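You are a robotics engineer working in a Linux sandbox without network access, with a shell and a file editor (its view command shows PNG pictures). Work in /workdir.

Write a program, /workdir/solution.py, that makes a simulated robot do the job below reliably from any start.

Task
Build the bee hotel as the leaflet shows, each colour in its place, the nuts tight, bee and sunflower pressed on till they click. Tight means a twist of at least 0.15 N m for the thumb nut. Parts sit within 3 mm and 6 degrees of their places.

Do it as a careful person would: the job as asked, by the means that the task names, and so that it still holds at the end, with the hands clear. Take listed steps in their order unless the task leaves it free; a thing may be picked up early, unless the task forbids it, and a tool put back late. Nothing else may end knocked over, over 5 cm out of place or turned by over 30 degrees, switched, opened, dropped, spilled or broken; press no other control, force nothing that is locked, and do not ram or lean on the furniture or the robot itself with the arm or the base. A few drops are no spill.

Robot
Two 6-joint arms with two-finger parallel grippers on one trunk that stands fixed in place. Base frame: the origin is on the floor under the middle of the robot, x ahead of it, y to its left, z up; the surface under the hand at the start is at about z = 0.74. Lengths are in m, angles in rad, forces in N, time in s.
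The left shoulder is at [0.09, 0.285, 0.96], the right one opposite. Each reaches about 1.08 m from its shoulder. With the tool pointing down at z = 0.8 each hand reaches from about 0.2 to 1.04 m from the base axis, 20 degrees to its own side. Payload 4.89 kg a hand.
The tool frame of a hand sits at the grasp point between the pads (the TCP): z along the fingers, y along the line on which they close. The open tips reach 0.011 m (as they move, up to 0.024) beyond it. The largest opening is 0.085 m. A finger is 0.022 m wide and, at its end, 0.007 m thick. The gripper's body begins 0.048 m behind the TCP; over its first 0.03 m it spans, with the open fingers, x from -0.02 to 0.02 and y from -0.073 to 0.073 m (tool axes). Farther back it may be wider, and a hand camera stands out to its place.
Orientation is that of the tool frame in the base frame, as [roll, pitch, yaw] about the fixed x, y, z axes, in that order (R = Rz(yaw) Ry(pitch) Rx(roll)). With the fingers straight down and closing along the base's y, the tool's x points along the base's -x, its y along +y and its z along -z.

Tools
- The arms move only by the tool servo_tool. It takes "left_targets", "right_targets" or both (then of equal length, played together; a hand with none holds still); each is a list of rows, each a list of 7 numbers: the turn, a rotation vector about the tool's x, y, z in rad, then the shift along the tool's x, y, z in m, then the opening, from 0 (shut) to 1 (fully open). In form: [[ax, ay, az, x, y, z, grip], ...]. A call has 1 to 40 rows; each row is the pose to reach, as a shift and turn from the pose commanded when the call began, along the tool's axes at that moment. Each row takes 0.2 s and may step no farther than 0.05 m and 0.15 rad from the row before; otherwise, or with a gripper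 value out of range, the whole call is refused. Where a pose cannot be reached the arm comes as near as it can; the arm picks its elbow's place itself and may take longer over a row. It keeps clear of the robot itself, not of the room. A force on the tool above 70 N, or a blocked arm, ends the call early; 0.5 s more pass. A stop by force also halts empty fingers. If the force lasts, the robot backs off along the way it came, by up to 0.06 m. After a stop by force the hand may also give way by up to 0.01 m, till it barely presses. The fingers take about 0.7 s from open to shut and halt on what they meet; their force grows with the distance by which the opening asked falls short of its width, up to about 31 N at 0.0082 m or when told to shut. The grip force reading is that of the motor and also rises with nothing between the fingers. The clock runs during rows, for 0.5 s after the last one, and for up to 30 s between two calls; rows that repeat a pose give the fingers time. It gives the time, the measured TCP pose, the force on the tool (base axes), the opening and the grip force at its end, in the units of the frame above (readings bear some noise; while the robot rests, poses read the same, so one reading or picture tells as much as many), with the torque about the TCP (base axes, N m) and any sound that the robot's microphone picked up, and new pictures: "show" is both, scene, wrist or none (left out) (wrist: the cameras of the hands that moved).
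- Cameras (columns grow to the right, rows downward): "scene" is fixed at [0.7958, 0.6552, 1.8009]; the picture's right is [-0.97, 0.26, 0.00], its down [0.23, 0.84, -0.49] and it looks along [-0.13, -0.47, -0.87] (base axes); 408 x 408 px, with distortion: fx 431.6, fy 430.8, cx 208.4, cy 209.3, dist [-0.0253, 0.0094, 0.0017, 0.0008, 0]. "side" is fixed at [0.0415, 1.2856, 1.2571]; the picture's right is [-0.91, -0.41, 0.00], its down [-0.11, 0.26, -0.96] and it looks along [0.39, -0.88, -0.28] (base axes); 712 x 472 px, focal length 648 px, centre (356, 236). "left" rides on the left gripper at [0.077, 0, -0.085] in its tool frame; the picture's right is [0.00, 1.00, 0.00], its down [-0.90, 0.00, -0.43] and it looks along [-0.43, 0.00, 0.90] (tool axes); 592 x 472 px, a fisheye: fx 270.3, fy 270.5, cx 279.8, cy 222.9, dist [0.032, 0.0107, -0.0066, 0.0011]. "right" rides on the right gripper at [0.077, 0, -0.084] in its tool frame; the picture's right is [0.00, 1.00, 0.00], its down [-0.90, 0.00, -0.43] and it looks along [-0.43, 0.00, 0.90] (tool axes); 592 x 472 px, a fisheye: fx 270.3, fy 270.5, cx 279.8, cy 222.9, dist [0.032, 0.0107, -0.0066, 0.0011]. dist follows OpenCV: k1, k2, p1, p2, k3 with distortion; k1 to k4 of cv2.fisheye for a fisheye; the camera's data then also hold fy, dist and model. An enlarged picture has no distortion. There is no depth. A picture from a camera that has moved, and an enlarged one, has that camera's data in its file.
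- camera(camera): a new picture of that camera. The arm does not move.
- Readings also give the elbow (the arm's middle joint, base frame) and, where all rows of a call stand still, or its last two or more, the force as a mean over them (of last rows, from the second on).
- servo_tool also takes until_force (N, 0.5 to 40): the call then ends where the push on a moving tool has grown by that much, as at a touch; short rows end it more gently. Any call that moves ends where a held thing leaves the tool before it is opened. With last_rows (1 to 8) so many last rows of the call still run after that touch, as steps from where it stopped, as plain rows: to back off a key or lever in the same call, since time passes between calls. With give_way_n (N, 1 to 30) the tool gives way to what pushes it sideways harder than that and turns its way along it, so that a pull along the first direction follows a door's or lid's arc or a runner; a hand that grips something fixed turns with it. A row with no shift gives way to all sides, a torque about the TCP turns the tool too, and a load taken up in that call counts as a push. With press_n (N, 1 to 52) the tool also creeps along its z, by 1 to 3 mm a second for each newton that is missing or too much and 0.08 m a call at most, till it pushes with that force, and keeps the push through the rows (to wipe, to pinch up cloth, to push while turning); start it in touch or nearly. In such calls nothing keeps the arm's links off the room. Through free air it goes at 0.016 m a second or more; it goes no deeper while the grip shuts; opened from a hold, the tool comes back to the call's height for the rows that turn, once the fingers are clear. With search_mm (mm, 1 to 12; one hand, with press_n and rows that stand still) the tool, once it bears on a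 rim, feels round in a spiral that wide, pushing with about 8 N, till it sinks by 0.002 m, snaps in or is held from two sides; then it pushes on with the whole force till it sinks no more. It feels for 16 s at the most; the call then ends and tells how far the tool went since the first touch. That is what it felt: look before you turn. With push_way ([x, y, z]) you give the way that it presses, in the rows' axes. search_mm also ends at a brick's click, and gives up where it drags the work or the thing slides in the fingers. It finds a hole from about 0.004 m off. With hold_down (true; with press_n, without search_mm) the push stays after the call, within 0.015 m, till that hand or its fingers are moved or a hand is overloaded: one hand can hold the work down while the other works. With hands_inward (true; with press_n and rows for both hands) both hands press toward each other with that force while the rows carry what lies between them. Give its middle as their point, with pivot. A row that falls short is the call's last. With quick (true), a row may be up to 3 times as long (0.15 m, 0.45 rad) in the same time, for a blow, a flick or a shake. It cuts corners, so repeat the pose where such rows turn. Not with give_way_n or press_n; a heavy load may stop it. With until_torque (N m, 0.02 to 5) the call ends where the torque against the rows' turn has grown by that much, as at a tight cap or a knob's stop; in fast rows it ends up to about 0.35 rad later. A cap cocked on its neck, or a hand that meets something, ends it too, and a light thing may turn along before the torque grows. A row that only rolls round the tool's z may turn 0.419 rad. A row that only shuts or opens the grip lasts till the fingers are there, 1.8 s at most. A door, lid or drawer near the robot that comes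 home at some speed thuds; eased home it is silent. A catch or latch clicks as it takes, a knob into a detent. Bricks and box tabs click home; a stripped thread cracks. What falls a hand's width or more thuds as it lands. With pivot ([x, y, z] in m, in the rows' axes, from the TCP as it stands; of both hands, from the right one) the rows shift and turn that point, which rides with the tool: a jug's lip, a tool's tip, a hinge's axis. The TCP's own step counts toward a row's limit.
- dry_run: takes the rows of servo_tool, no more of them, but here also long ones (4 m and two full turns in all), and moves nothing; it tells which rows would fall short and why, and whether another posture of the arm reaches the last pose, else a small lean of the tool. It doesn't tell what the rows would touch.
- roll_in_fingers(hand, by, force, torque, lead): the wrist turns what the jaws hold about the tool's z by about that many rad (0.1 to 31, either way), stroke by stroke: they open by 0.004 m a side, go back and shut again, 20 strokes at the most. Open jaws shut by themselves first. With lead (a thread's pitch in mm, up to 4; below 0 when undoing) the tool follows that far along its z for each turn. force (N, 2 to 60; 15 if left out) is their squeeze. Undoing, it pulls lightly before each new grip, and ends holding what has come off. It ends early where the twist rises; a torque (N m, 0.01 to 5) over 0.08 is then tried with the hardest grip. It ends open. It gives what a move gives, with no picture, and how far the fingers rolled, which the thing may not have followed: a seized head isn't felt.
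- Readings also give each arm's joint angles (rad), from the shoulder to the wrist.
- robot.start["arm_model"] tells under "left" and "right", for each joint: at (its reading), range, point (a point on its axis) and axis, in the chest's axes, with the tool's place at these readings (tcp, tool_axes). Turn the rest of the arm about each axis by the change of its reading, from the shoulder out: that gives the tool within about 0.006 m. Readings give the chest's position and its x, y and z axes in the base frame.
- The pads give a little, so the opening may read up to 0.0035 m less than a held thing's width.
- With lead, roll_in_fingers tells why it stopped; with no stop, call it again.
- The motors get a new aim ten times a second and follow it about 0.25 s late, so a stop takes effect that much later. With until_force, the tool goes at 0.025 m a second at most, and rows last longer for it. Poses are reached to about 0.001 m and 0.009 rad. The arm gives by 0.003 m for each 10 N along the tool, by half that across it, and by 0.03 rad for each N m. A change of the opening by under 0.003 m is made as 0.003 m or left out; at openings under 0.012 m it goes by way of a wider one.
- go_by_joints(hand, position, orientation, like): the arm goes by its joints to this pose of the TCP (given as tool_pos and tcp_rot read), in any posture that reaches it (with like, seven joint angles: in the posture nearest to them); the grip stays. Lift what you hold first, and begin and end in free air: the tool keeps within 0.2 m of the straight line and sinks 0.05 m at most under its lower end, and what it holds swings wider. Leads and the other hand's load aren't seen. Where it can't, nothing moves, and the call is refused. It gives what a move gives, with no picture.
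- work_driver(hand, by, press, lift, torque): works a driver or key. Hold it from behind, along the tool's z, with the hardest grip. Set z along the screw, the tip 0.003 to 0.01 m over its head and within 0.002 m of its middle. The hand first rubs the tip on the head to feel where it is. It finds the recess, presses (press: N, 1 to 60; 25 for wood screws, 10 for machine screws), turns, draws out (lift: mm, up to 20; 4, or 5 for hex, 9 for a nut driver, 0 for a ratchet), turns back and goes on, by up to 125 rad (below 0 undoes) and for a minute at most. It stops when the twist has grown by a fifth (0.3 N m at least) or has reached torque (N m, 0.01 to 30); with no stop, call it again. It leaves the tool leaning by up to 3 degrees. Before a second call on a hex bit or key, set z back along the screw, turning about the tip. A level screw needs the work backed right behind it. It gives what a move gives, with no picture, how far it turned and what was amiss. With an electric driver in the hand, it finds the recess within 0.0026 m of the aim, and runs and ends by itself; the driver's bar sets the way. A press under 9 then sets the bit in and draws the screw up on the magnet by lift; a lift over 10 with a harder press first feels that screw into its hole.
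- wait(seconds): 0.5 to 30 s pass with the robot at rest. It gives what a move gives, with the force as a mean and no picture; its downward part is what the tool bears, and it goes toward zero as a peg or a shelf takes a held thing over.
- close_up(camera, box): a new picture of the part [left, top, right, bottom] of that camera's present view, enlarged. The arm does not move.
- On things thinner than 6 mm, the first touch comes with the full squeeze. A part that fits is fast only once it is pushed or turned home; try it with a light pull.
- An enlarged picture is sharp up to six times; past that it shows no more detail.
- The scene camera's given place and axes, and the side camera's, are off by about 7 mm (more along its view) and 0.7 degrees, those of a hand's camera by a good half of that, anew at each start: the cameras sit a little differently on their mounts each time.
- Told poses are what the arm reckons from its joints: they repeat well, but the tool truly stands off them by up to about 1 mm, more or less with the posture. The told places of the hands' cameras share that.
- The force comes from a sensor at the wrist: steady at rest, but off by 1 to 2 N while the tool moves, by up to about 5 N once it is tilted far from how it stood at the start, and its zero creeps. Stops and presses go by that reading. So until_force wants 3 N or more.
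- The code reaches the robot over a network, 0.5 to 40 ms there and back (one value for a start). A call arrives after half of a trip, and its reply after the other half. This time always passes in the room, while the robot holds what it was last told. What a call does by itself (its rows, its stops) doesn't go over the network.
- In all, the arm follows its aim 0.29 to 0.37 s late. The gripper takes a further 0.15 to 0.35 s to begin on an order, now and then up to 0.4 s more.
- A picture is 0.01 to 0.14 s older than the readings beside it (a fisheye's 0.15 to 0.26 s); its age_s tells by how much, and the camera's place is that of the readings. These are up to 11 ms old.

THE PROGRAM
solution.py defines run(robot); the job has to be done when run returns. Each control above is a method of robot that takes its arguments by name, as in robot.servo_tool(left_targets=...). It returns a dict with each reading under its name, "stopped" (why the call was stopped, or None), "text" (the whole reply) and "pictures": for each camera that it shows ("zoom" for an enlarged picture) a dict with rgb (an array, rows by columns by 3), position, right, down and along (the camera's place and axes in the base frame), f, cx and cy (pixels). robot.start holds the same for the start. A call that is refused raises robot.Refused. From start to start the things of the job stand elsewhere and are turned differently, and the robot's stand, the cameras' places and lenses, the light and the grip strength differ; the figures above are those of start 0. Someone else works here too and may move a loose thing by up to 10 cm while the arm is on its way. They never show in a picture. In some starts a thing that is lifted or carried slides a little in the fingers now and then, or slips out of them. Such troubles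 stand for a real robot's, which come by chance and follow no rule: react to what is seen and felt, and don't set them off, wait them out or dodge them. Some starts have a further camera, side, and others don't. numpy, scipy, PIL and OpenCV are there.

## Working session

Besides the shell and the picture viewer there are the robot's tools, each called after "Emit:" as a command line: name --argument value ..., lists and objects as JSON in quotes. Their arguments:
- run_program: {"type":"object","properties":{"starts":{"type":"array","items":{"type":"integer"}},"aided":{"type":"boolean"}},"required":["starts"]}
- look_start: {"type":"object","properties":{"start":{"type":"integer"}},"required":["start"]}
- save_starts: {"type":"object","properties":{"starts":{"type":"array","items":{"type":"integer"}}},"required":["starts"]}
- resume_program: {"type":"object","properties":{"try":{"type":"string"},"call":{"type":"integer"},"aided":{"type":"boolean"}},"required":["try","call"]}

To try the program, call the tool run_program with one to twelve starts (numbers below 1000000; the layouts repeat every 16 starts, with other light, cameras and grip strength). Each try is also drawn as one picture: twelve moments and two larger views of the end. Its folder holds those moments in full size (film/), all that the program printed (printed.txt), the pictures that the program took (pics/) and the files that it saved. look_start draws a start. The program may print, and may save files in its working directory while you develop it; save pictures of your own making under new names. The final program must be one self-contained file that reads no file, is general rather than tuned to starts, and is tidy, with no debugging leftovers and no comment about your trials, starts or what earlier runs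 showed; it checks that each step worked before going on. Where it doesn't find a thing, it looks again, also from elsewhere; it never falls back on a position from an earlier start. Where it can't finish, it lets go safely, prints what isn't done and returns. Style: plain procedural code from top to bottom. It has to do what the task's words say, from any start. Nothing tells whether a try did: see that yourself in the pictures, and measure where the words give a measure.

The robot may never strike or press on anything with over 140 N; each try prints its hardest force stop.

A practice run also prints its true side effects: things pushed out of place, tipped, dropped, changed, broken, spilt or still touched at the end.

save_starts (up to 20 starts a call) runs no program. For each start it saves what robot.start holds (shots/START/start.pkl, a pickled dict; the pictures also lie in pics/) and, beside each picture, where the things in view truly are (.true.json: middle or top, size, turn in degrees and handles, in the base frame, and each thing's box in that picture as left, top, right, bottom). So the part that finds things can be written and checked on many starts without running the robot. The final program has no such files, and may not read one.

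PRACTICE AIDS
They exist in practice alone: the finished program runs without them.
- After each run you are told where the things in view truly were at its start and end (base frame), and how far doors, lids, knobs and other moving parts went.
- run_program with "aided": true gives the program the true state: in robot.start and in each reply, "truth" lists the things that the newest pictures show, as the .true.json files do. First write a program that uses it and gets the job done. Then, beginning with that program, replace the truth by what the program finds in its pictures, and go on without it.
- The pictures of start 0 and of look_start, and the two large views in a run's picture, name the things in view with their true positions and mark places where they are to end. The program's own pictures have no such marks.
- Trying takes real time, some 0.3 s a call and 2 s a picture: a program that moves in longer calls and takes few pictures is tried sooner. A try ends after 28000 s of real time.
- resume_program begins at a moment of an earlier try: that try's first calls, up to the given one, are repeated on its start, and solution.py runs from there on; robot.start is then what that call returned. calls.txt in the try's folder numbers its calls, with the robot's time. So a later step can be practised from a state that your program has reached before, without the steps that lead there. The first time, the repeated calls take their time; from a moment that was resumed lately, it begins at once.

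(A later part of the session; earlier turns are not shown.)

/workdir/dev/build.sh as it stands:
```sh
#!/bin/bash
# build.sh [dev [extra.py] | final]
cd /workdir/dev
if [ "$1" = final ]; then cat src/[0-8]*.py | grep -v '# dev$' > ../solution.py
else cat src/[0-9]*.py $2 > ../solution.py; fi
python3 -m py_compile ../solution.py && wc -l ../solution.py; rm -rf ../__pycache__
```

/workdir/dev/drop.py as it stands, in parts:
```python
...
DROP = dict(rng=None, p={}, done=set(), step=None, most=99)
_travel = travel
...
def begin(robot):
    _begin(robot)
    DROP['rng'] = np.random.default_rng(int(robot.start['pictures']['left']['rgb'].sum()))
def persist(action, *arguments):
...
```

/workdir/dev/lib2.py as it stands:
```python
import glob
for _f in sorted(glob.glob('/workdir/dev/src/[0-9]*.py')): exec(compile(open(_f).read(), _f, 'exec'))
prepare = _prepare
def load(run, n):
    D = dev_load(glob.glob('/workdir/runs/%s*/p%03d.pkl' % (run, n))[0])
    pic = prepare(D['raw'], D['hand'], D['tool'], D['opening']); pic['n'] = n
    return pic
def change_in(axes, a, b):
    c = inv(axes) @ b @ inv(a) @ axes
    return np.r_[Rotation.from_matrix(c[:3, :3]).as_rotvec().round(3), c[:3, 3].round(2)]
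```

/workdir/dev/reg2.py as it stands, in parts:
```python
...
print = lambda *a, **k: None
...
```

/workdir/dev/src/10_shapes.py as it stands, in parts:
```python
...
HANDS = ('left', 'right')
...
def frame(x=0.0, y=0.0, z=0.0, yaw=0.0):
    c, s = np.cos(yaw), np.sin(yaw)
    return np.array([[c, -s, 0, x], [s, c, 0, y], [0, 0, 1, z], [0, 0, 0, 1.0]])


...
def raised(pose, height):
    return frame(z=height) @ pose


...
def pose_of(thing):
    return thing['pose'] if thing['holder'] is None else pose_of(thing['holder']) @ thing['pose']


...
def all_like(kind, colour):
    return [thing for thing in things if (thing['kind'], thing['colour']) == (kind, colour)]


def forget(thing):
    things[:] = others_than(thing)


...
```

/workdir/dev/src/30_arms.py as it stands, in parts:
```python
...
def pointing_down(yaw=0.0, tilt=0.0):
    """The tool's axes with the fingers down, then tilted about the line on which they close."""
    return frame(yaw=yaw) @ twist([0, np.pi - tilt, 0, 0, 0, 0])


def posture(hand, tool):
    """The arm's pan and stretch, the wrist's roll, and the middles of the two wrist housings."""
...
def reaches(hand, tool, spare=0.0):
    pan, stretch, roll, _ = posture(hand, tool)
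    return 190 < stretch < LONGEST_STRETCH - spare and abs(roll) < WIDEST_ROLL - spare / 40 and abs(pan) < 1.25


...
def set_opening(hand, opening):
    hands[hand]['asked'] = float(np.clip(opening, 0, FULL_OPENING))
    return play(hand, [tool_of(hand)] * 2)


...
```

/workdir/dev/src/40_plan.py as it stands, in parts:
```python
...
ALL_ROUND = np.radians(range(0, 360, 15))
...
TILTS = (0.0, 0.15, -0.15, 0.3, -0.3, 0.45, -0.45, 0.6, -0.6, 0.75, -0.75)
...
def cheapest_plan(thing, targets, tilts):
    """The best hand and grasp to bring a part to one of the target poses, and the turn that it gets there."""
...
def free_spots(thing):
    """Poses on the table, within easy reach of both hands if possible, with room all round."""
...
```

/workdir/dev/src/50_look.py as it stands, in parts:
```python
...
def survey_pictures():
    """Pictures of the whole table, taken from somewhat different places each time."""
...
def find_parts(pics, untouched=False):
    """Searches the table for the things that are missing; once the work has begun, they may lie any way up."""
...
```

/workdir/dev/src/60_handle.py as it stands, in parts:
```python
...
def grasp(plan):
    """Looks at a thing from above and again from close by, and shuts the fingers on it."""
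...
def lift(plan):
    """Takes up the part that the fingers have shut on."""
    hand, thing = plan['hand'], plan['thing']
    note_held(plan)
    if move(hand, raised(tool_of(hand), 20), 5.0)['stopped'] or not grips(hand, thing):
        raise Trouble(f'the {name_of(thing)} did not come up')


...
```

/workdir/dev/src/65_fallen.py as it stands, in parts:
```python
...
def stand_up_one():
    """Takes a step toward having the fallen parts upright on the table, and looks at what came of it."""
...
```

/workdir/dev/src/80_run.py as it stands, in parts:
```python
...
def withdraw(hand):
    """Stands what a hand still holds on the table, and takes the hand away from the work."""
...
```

View /workdir/pics/tmp.jpg

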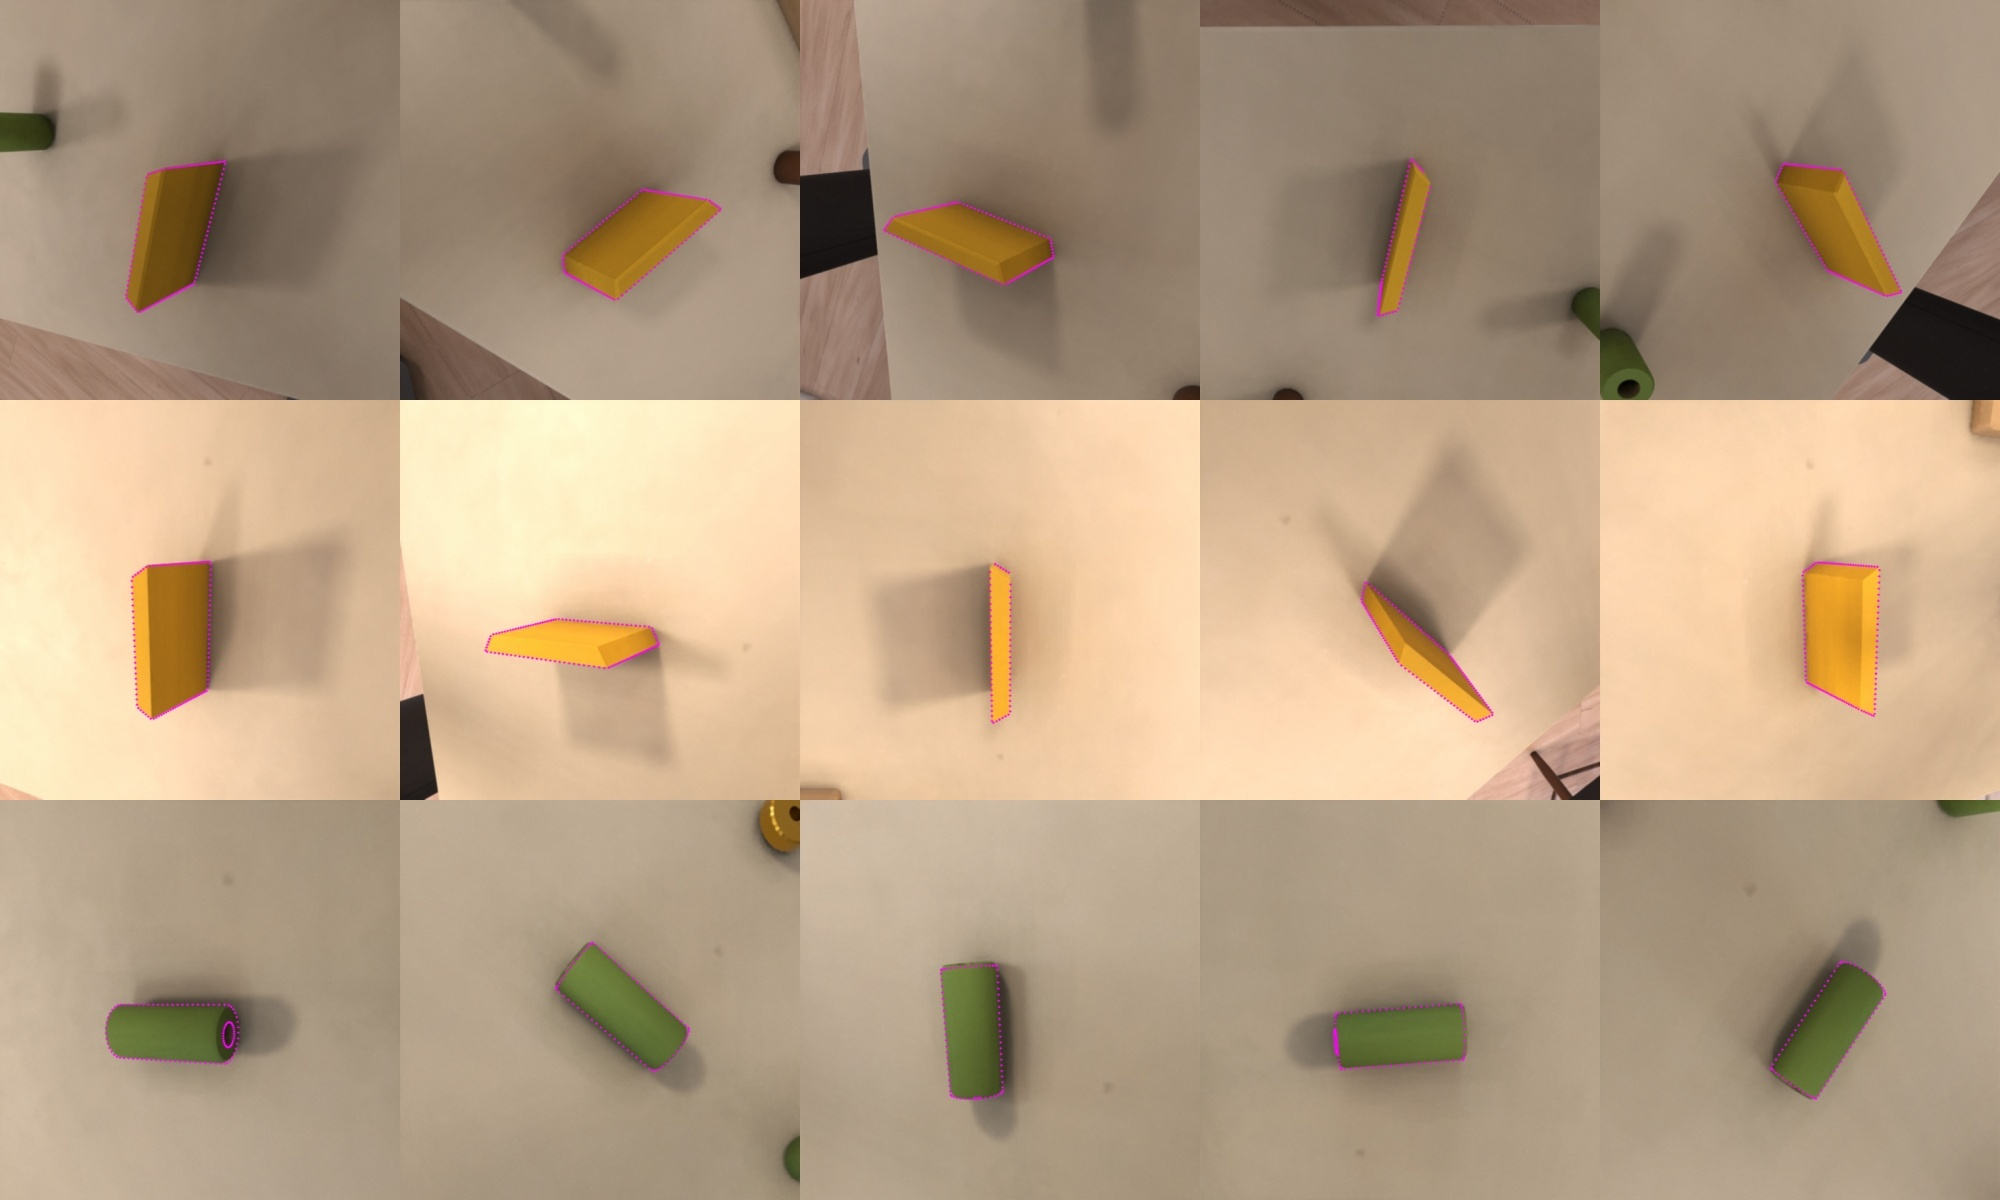

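```bash
cd /workdir/dev
cat drop.py > x7.py; cat >> x7.py <<'EOF'
def tumble(kind, colour, swing):
    thing = all_like(kind, colour)[0]
    spot = free_spots(thing)[0]
    plan = cheapest_plan(thing, [pose_of(thing)], [-0.7 * np.sign(swing)] if kind not in ('rim', 'slat') else [0])
    if plan['cost'] == np.inf: plan = cheapest_plan(thing, [pose_of(thing)], TILTS)
    if not grasp(plan): return False
    lift(plan); hand = plan['hand']
    goals = [raised(spot, 60 if kind != 'rim' else 110) @ frame(z=15) @ pointing_down(y, swing) for y in ALL_ROUND]
    goal = min((g for g in goals if reaches(hand, g, 10)), key=lambda g: abs(posture(hand, g)[2]))
    _travel(hand, goal); set_opening(hand, plan['width'] + 10)
    forget(thing); print('Trouble: TUMBLED', kind); return True
def recovered():
    if any(t['fallen'] for t in things):
        stand_up_one(); return False
    return True
def run(robot):
    begin(robot); persist(look_round); rng = DROP['rng']; DROP['surveys'] = 2
    for group in ([('nut', None), ('sunflower', None), ('bee', None), ('slat', 'white')], [('nut', None), ('sunflower', None), ('bee', None), ('rim', None)]):
        for kind, colour in group:
            if all_like(kind, colour): persist(tumble, kind, colour, float(rng.choice([-1, 1]) * rng.uniform(.6, .95)) * (.4 if kind == 'rim' else 1))
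            find_parts(survey_pictures()); persist(recovered)
    for hand in HANDS: withdraw(hand)
EOF
./build.sh dev x7.py
```

```text
1947 ../solution.py
```

Emit:
run_program --starts '[2,5]'

```text
start 2: the program crashed; ended at 619 s after 244 calls; force stops 0; side effects: none; picture: runs/023_start2/film.png
truly, at the start (base frame, m): hexagon back board middle [0.627, -0.027, 0.785], turned 100.0 degrees; brown bamboo cane middle [0.758, 0.373, 0.767], turned 111.0 degrees; beige bamboo cane middle [0.856, 0.001, 0.767], turned -165.0 degrees; green bamboo cane middle [0.702, 0.364, 0.767], turned 78.0 degrees; beige bamboo cane middle [0.608, 0.141, 0.767], turned -85.0 degrees; green bamboo cane middle [0.671, 0.315, 0.767], turned -152.0 degrees; beige bamboo cane middle [0.868, 0.301, 0.767], turned 166.0 degrees; green bamboo cane middle [1.02, 0.231, 0.767], turned 73.0 degrees; yellow wall slat middle [0.726, 0.21, 0.781], turned -124.0 degrees; yellow wall slat middle [0.761, 0.186, 0.781], turned -124.0 degrees; yellow wall slat middle [0.795, 0.162, 0.781], turned -124.0 degrees; white wall slat middle [0.802, -0.2, 0.781], turned -88.0 degrees; white wall slat middle [0.844, -0.198, 0.781], turned -88.0 degrees; white wall slat middle [0.886, -0.197, 0.781], turned -88.0 degrees; hexagon rim middle [0.94, -0.418, 0.747], turned -24.0 degrees; thumb nut middle [0.929, 0.237, 0.747], turned 71.0 degrees
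truly, at the end (base frame, m): hexagon back board middle [0.627, -0.027, 0.785], turned 100.0 degrees; brown bamboo cane middle [0.758, 0.373, 0.767], turned 111.0 degrees; beige bamboo cane middle [0.856, 0.001, 0.767], turned -165.0 degrees; green bamboo cane middle [0.702, 0.364, 0.767], turned 78.0 degrees; beige bamboo cane middle [0.608, 0.141, 0.767], turned -85.0 degrees; green bamboo cane middle [0.671, 0.315, 0.767], turned -152.0 degrees; beige bamboo cane middle [0.868, 0.301, 0.767], turned 166.0 degrees; green bamboo cane middle [1.02, 0.231, 0.767], turned 73.0 degrees; yellow wall slat middle [0.726, 0.21, 0.781], turned -124.0 degrees; yellow wall slat middle [0.761, 0.186, 0.781], turned -124.0 degrees; yellow wall slat middle [0.795, 0.162, 0.781], turned -124.0 degrees; white wall slat middle [0.802, -0.2, 0.781], turned -88.0 degrees; white wall slat middle [0.844, -0.198, 0.781], turned -88.0 degrees; white wall slat middle [0.886, -0.197, 0.781], turned -88.0 degrees; hexagon rim middle [0.94, -0.418, 0.747], turned -24.0 degrees; thumb nut middle [0.929, 0.237, 0.747], turned 71.0 degrees
Traceback (most recent call last):
  File "solution.py", line 1945, in run
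    if all_like(kind, colour): persist(tumble, kind, colour, float(rng.choice([-1, 1]) * rng.uniform(.6, .95)) * (.4 if kind == 'rim' else 1))
                               ~~~~~~~^^^^^^^^^^^^^^^^^^^^^^^^^^^^^^^^^^^^^^^^^^^^^^^^^^^^^^^^^^^^^^^^^^^^^^^^^^^^^^^^^^^^^^^^^^^^^^^^^^^^^^^^
  File "solution.py", line 1916, in persist
    if action(*arguments):
       ~~~~~~^^^^^^^^^^^^
  File "solution.py", line 1931, in tumble
    if not grasp(plan): return False
           ~~~~~^^^^^^
  File "solution.py", line 1264, in grasp
    hand, thing = plan['hand'], plan['thing']
                  ~~~~^^^^^^^^
KeyError: 'hand'

start 5: the program crashed; ended at 2505 s after 960 calls; force stops 0; side effects: none; picture: runs/023_start5/film.png
truly, at the start (base frame, m): hexagon back board middle [0.779, -0.143, 0.785], turned -4.0 degrees; brown bamboo cane middle [0.777, 0.418, 0.767], turned 108.0 degrees; beige bamboo cane middle [0.618, 0.204, 0.767], turned -45.0 degrees; green bamboo cane middle [0.607, -0.042, 0.767], turned 104.0 degrees; beige bamboo cane middle [0.542, 0.066, 0.767], turned 50.0 degrees; green bamboo cane middle [0.732, 0.29, 0.767], turned -80.0 degrees; beige bamboo cane middle [0.497, 0.255, 0.767], turned -3.0 degrees; green bamboo cane middle [0.81, 0.166, 0.767], turned 19.0 degrees; yellow wall slat middle [0.621, 0.097, 0.781], turned -114.0 degrees; yellow wall slat middle [0.659, 0.079, 0.781], turned -114.0 degrees; yellow wall slat middle [0.697, 0.062, 0.781], turned -114.0 degrees; white wall slat middle [0.604, -0.358, 0.781], turned -69.0 degrees; white wall slat middle [0.643, -0.343, 0.781], turned -69.0 degrees; white wall slat middle [0.682, -0.327, 0.781], turned -69.0 degrees; hexagon rim middle [0.644, -0.601,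 0.747], turned 156.0 degrees; thumb nut middle [0.644, -0.132, 0.747], turned -157.0 degrees
truly, at the end (base frame, m): hexagon back board middle [0.779, -0.143, 0.785], turned -4.0 degrees; brown bamboo cane middle [0.777, 0.418, 0.767], turned 108.0 degrees; beige bamboo cane middle [0.618, 0.204, 0.767], turned -45.0 degrees; green bamboo cane middle [0.607, -0.042, 0.767], turned 104.0 degrees; beige bamboo cane middle [0.542, 0.066, 0.767], turned 50.0 degrees; green bamboo cane middle [0.732, 0.29, 0.767], turned -80.0 degrees; beige bamboo cane middle [0.497, 0.255, 0.767], turned -3.0 degrees; green bamboo cane middle [0.81, 0.166, 0.767], turned 19.0 degrees; yellow wall slat middle [0.621, 0.097, 0.781], turned -114.0 degrees; yellow wall slat middle [0.659, 0.079, 0.781], turned -114.0 degrees; yellow wall slat middle [0.697, 0.062, 0.781], turned -114.0 degrees; white wall slat middle [0.445, 0.155, 0.773], turned 59.0 degrees; white wall slat middle [0.643, -0.343, 0.781], turned -69.0 degrees; white wall slat middle [0.682, -0.327, 0.781], turned -69.0 degrees; hexagon rim middle [0.644, -0.601, 0.747], turned 156.0 degrees; thumb nut middle [0.43, -0.282, 0.747], turned -87.0 degrees
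Traceback (most recent call last):
  File "solution.py", line 1945, in run
    if all_like(kind, colour): persist(tumble, kind, colour, float(rng.choice([-1, 1]) * rng.uniform(.6, .95)) * (.4 if kind == 'rim' else 1))
                               ~~~~~~~^^^^^^^^^^^^^^^^^^^^^^^^^^^^^^^^^^^^^^^^^^^^^^^^^^^^^^^^^^^^^^^^^^^^^^^^^^^^^^^^^^^^^^^^^^^^^^^^^^^^^^^^
  File "solution.py", line 1916, in persist
    if action(*arguments):
       ~~~~~~^^^^^^^^^^^^
  File "solution.py", line 1931, in tumble
    if not grasp(plan): return False
           ~~~~~^^^^^^
  File "solution.py", line 1264, in grasp
    hand, thing = plan['hand'], plan['thing']
                  ~~~~^^^^^^^^
KeyError: 'hand'
```

```bash
cd /workdir; for s in 2 5; do echo == $s; grep -E "^(Trouble|Stopped|pick|pinch|drag|hand over|set down|  examine|  stray|  relook|The )" runs/023_start$s/log.txt | cut -c1-150; done
```

```text
== 2
pick nut left -0.7 7.0 None [812. 394.]
Trouble: TUMBLED nut
  stray nut [540. 255. 747.] 0.53
  stray nut [510. 273. 819.] 0.1
  stray nut [543. 219. 819.] 0.09
  examine nut share 0.95 hits 228 middle [540.4 255.8  13. ] lean 1.55 up in part [-0.5   0.87  0.02] (x045 call 99)
pinch nut left 25.8 cost 6.9 tilt 0.77 after 0.79
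  relook share 0.99 hits 69 [-0.65  0.34  0.  ]
set down nut [503. 250. 744.]
  examine nut share 0.99 hits 346 middle [502.6 249.4   6.9] lean 0.01 up in part [-0.01 -0.    1.  ] (x052 call 122)
pick sunflower right 0.7 6.4 None [ 684. -206.]
pick sunflower right 0.7 6.4 None [ 684. -205.]
Trouble: TUMBLED sunflower
  stray sunflower [ 492. -162.  747.] 0.71
  stray sunflower [ 480. -207.  819.] 0.13
  stray sunflower [ 516. -210.  819.] 0.1
  examine sunflower share 0.86 hits 255 middle [ 492.4 -157.6   10.3] lean 2.39 up in part [ 0.4   0.55 -0.73] (x072 call 170)
pinch sunflower right 37.0 cost 30.2 tilt 0.82 after 1.57
  relook share 0.75 hits 51 [0.04 0.61 0.  ]
set down sunflower [475.  97. 751.]
  examine sunflower share 0.92 hits 413 middle [471.   96.6   5.7] lean 0.00 up in part [-0. -0.  1.] (x079 call 194)
pick bee right -0.7 6.6 None [ 538. -268.]
Trouble: the right hand was held up on its way: stopped in row 14 (right hand): the held thing left the tool; the commanded pose is now the measured o
  stray bee [ 720. -177.  747.] 0.48
  stray bee [ 681. -171.  819.] 0.06
  stray bee [ 708. -138.  791.] 0.05
  examine bee share 0.93 hits 228 middle [ 719.5 -175.4   10.2] lean 3.13 up in part [-0.01 -0.   -1.  ] (x099 call 244)
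== 5
pick nut right -0.7 6.4 None [ 562. -114.]
Trouble: TUMBLED nut
  stray nut [550. -92. 747.] 0.74
  stray nut [ 523. -113.  819.] 0.13
  stray nut [523. -65. 819.] 0.12
  examine nut share 0.96 hits 337 middle [551.5 -90.1   7.1] lean 0.02 up in part [-0.01 -0.02  1.  ] (x045 call 98)
pick sunflower right -0.7 6.3 None [ 560. -204.]
pick sunflower right -0.7 6.3 None [ 562. -203.]
Trouble: TUMBLED sunflower
  stray sunflower [ 589. -221.  747.] 0.78
  stray sunflower [ 556. -206.  819.] 0.15
  stray sunflower [ 586. -185.  791.] 0.15
  examine sunflower share 0.62 hits 198 middle [ 588.4 -223.3   10.8] lean 2.43 up in part [-0.62  0.2  -0.76] (x066 call 146)
pinch sunflower right 37.0 cost 46.0 tilt 0.34 after 2.09
  relook share 0.89 hits 48 [ 0.32 -0.39  0.  ]
set down sunflower [ 513. -201.  752.]
Trouble: something lies on the spot that was free.
set down sunflower [ 513. -201.  752.]
Trouble: something lies on the spot that was free.
set down sunflower [ 513. -201.  752.]
  examine sunflower share 0.92 hits 400 middle [ 505.7 -203.2    6.5] lean 0.00 up in part [0. 0. 1.] (x099 call 236)
pick bee right 0.7 7.8 None [ 804. -312.]
Trouble: TUMBLED bee
  stray bee [421. 133. 747.] 0.46
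  stray bee [424. 181. 819.] 0.1
  stray bee [421.  88. 819.] 0.08
  examine bee share 0.90 hits 243 middle [420.4 134.7  11.7] lean 2.37 up in part [-0.49  0.49 -0.72] (x118 call 284)
pinch bee right 18.0 cost 60.9 tilt 0.54 after 2.36
  relook share 0.90 hits 56 [1.   0.96 0.  ]
set down bee [450.  -4. 755.]
Trouble: something lies on the spot that was free.
set down bee [445.   5. 755.]
Trouble: something lies on the spot that was free.
set down bee [450.  -4. 755.]
  examine bee share 0.60 hits 194 middle [430.2 -18.9   8.8] lean 1.74 up in part [-0.99 -0.03 -0.17] (x151 call 375)
pinch bee right 18.0 cost 13.6 tilt 0.69 after 1.05
  relook share 0.35 hits 28 [ 0.13 -3.2   0.  ]
Trouble: the fallen bee is not where it was.
Stopped this step
pick white slat right 0 1.9 None [ 601. -357.]
Trouble: TUMBLED slat
  stray white slat [442. 157. 791.] 0.22
  stray white slat [ 295. -659.  747.] 0.11
  stray white slat [ 295. -536.  791.] 0.05
  examine white slat share 0.90 hits 515 middle [443.9 154.   33. ] lean 3.13 up in part [ 0.    0.01 -1.  ] (x171 call 427)
pick nut left -0.7 7.0 None [ 642. -134.]
Trouble: TUMBLED nut
  stray nut [ 451. -350.  747.] 0.58
  stray nut [ 469. -320.  819.] 0.11
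  stray nut [ 433. -320.  819.] 0.1
  examine nut share 0.72 hits 223 middle [ 453.7 -351.8   13.8] lean 1.65 up in part [-0.1   0.99 -0.08] (x190 call 472)
pinch nut left 25.8 cost 13.7 tilt 0.61 after 1.05
  relook share 0.74 hits 52 [-0.73  0.58  0.  ]
set down nut [ 418. -300.  744.]
  examine nut share 0.90 hits 171 middle [ 417.3 -299.9    7.9] lean 3.12 up in part [ 0.02 -0.01 -1.  ] (x197 call 497)
pinch nut right 25.8 cost 80.6 tilt 0.02 after 3.14
  relook share 0.97 hits 37 [-0.03  0.12  0.  ]
set down nut [ 417. -280.  764.]
  examine nut share 0.87 hits 160 middle [ 419.1 -265.2    8.2] lean 3.06 up in part [-0.08  0.04 -1.  ] (x204 call 521)
pinch nut right 25.8 cost 72.1 tilt 0.18 after 2.88
  relook share 0.92 hits 35 [-0.18 -0.03  0.  ]
set down nut [ 438. -297.  757.]
  examine nut share 0.88 hits 167 middle [ 455.3 -306.2    8.1] lean 3.12 up in part [ 0.02  0.01 -1.  ] (x211 call 545)
pinch nut right 25.8 cost 80.6 tilt 0.02 after 3.14
  relook share 1.00 hits 38 [-0.32  0.19  0.  ]
set down nut [ 443. -295.  765.]
  examine nut share 0.85 hits 156 middle [ 439.7 -311.8    8.1] lean 3.08 up in part [-0.05  0.03 -1.  ] (x218 call 569)
pinch nut right 25.8 cost 80.6 tilt 0.06 after 3.14
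  relook share 0.97 hits 37 [-0.01  0.23  0.  ]
set down nut [ 441. -305.  764.]
  examine nut share 0.84 hits 160 middle [ 444.8 -290.4    7.8] lean 3.09 up in part [-0.05  0.01 -1.  ] (x225 call 593)
pinch nut left 25.8 cost 80.7 tilt 0.05 after 3.14
  relook share 0.89 hits 34 [-0.34 -0.63  0.  ]
set down nut [ 421. -271.  765.]
  examine nut share 0.84 hits 159 middle [ 408.9 -285.3    8. ] lean 3.11 up in part [-0.02  0.01 -1.  ] (x232 call 619)
pinch nut right 25.8 cost 80.6 tilt 0.03 after 3.14
  relook share 1.00 hits 38 [-0.15  0.5   0.  ]
set down nut [ 417. -270.  765.]
  examine nut share 0.81 hits 154 middle [ 418.  -286.3    7.8] lean 3.12 up in part [-0.   -0.02 -1.  ] (x239 call 643)
pinch nut right 25.8 cost 80.7 tilt 0.02 after 3.14
  relook share 1.00 hits 38 [ 0.03 -0.05  0.  ]
set down nut [ 439. -297.  763.]
  examine nut share 0.86 hits 164 middle [ 448.8 -307.1    7.9] lean 3.10 up in part [ 0.04  0.01 -1.  ] (x246 call 666)
pinch nut right 25.8 cost 80.6 tilt 0.04 after 3.14
  relook share 1.00 hits 38 [-0.28  0.14  0.  ]
set down nut [ 421. -304.  762.]
  examine nut share 0.87 hits 165 middle [ 409.5 -291.8    8. ] lean 3.13 up in part [-0.01 -0.01 -1.  ] (x253 call 689)
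pinch nut left 25.8 cost 80.6 tilt 0.01 after 3.14
  relook share 0.95 hits 36 [-0.46 -0.5   0.  ]
set down nut [ 413. -273.  763.]
  examine nut share 0.84 hits 159 middle [ 429.6 -281.8    7.8] lean 3.13 up in part [ 0.   -0.01 -1.  ] (x260 call 715)
Stopped this step
pick sunflower right -0.7 6.2 None [ 506. -203.]
Trouble: TUMBLED sunflower
  stray sunflower [ 637. -185.  747.] 0.77
  stray sunflower [ 622. -152.  791.] 0.17
  stray sunflower [ 601. -185.  819.] 0.15
  examine sunflower share 0.58 hits 179 middle [ 636.2 -186.3   11.7] lean 2.52 up in part [ 0.14  0.56 -0.82] (x279 call 761)
pinch sunflower right 37.0 cost 40.7 tilt 0.72 after 1.83
  relook share 0.51 hits 41 [-0.67 -2.14  0.  ]
Trouble: the fingers missed the sunflower.
  stray sunflower [ 640. -179.  747.] 0.76
  stray sunflower [ 625. -146.  791.] 0.18
  stray sunflower [ 604. -176.  819.] 0.15
  examine sunflower share 0.57 hits 181 middle [ 638.8 -181.3   11.7] lean 2.48 up in part [-0.53 -0.31 -0.79] (x297 call 805)
pinch sunflower left 37.0 cost 56.3 tilt 0.30 after 2.36
  relook share 0.80 hits 43 [-0.5  -1.12  0.  ]
set down sunflower [ 588. -196.  753.]
Trouble: the sunflower slipped out.
  stray sunflower [ 616. -230.  747.] 0.86
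  stray sunflower [ 601. -197.  791.] 0.16
  stray sunflower [ 580. -227.  819.] 0.16
  examine sunflower share 0.77 hits 209 middle [ 616.  -228.7   10.7] lean 3.04 up in part [ 0.09 -0.04 -0.99] (x317 call 857)
pinch sunflower right 37.0 cost 56.8 tilt 0.82 after 2.36
  relook share 0.83 hits 45 [0.13 0.25 0.  ]
Trouble: the sunflower did not come up.
Stopped this step
pick bee left -0.7 6.6 None [429. -23.]
Trouble: the bee is not where it was.
  stray sunflower [ 562. -254.  747.] 0.8
  stray sunflower [ 559. -218.  791.] 0.14
  stray sunflower [ 544. -287.  819.] 0.12
  examine sunflower share 0.65 hits 204 middle [ 563.4 -255.2   11.5] lean 2.40 up in part [-0.46 -0.5  -0.74] (x337 call 908)
pick bee left -0.7 6.6 None [429. -23.]
Trouble: the bee is not where it was.
  stray sunflower [ 565. -254.  747.] 0.8
  stray sunflower [430. -23. 747.] 0.39
  stray sunflower [ 532. -236.  819.] 0.17
  examine sunflower share 0.65 hits 203 middle [ 563.4 -255.3   11.2] lean 2.40 up in part [-0.61  0.28 -0.74] (x356 call 949)
  stray bee [430. -23. 747.] 0.34
  examine bee share 0.75 hits 277 middle [429.5 -23.8   8.8] lean 1.45 up in part [-0.17 -0.98  0.12] (x361 call 960)
```

```bash
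cd /workdir; ls dev dev/src; wc -l dev/src/*; ls runs | tail -20
```

```text
dev:
base.py
build.sh
c1.py
data.py
dg.py
drop.py
e1.py
ed1.py
ih.py
layout0.pkl
layout1.pkl
layout10.pkl
layout11.pkl
layout12.pkl
layout13.pkl
layout14.pkl
layout15.pkl
layout2.pkl
layout3.pkl
layout4.pkl
layout5.pkl
layout6.pkl
layout7.pkl
layout8.pkl
layout9.pkl
lib.py
lib2.py
m1.py
m2.py
m3.py
m4.py
m5.py
m6.py
meas.py
par.pkl
par2.pkl
reg.py
reg2.py
sheet.py
src
src_old1
src_old2
src_old3
t1.py
t10.py
t11.py
t12.py
t2.py
t3.py
t4.py
t5.py
t6.py
t7.py
t8.py
t9.py
x1.py
x2.py
x3.py
x4.py
x5.py
x6.py
x7.py

dev/src:
10_shapes.py
20_vision.py
30_arms.py
40_plan.py
45_leaflet.py
50_look.py
55_stray.py
60_handle.py
65_fallen.py
70_fit.py
80_run.py
90_dev.py
  260 dev/src/10_shapes.py
  331 dev/src/20_vision.py
  192 dev/src/30_arms.py
  128 dev/src/40_plan.py
   18 dev/src/45_leaflet.py
  214 dev/src/50_look.py
  101 dev/src/55_stray.py
  142 dev/src/60_handle.py
  149 dev/src/65_fallen.py
  198 dev/src/70_fit.py
   80 dev/src/80_run.py
   65 dev/src/90_dev.py
 1878 total
020_start28
020_start29
020_start30
020_start31
020_start32
020_start33
020_start34
020_start35
021_start24
021_start26
021_start32
021_start36
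021_start37
021_start38
022_start11
022_start14
022_start15
022_start9
023_start2
023_start5
```

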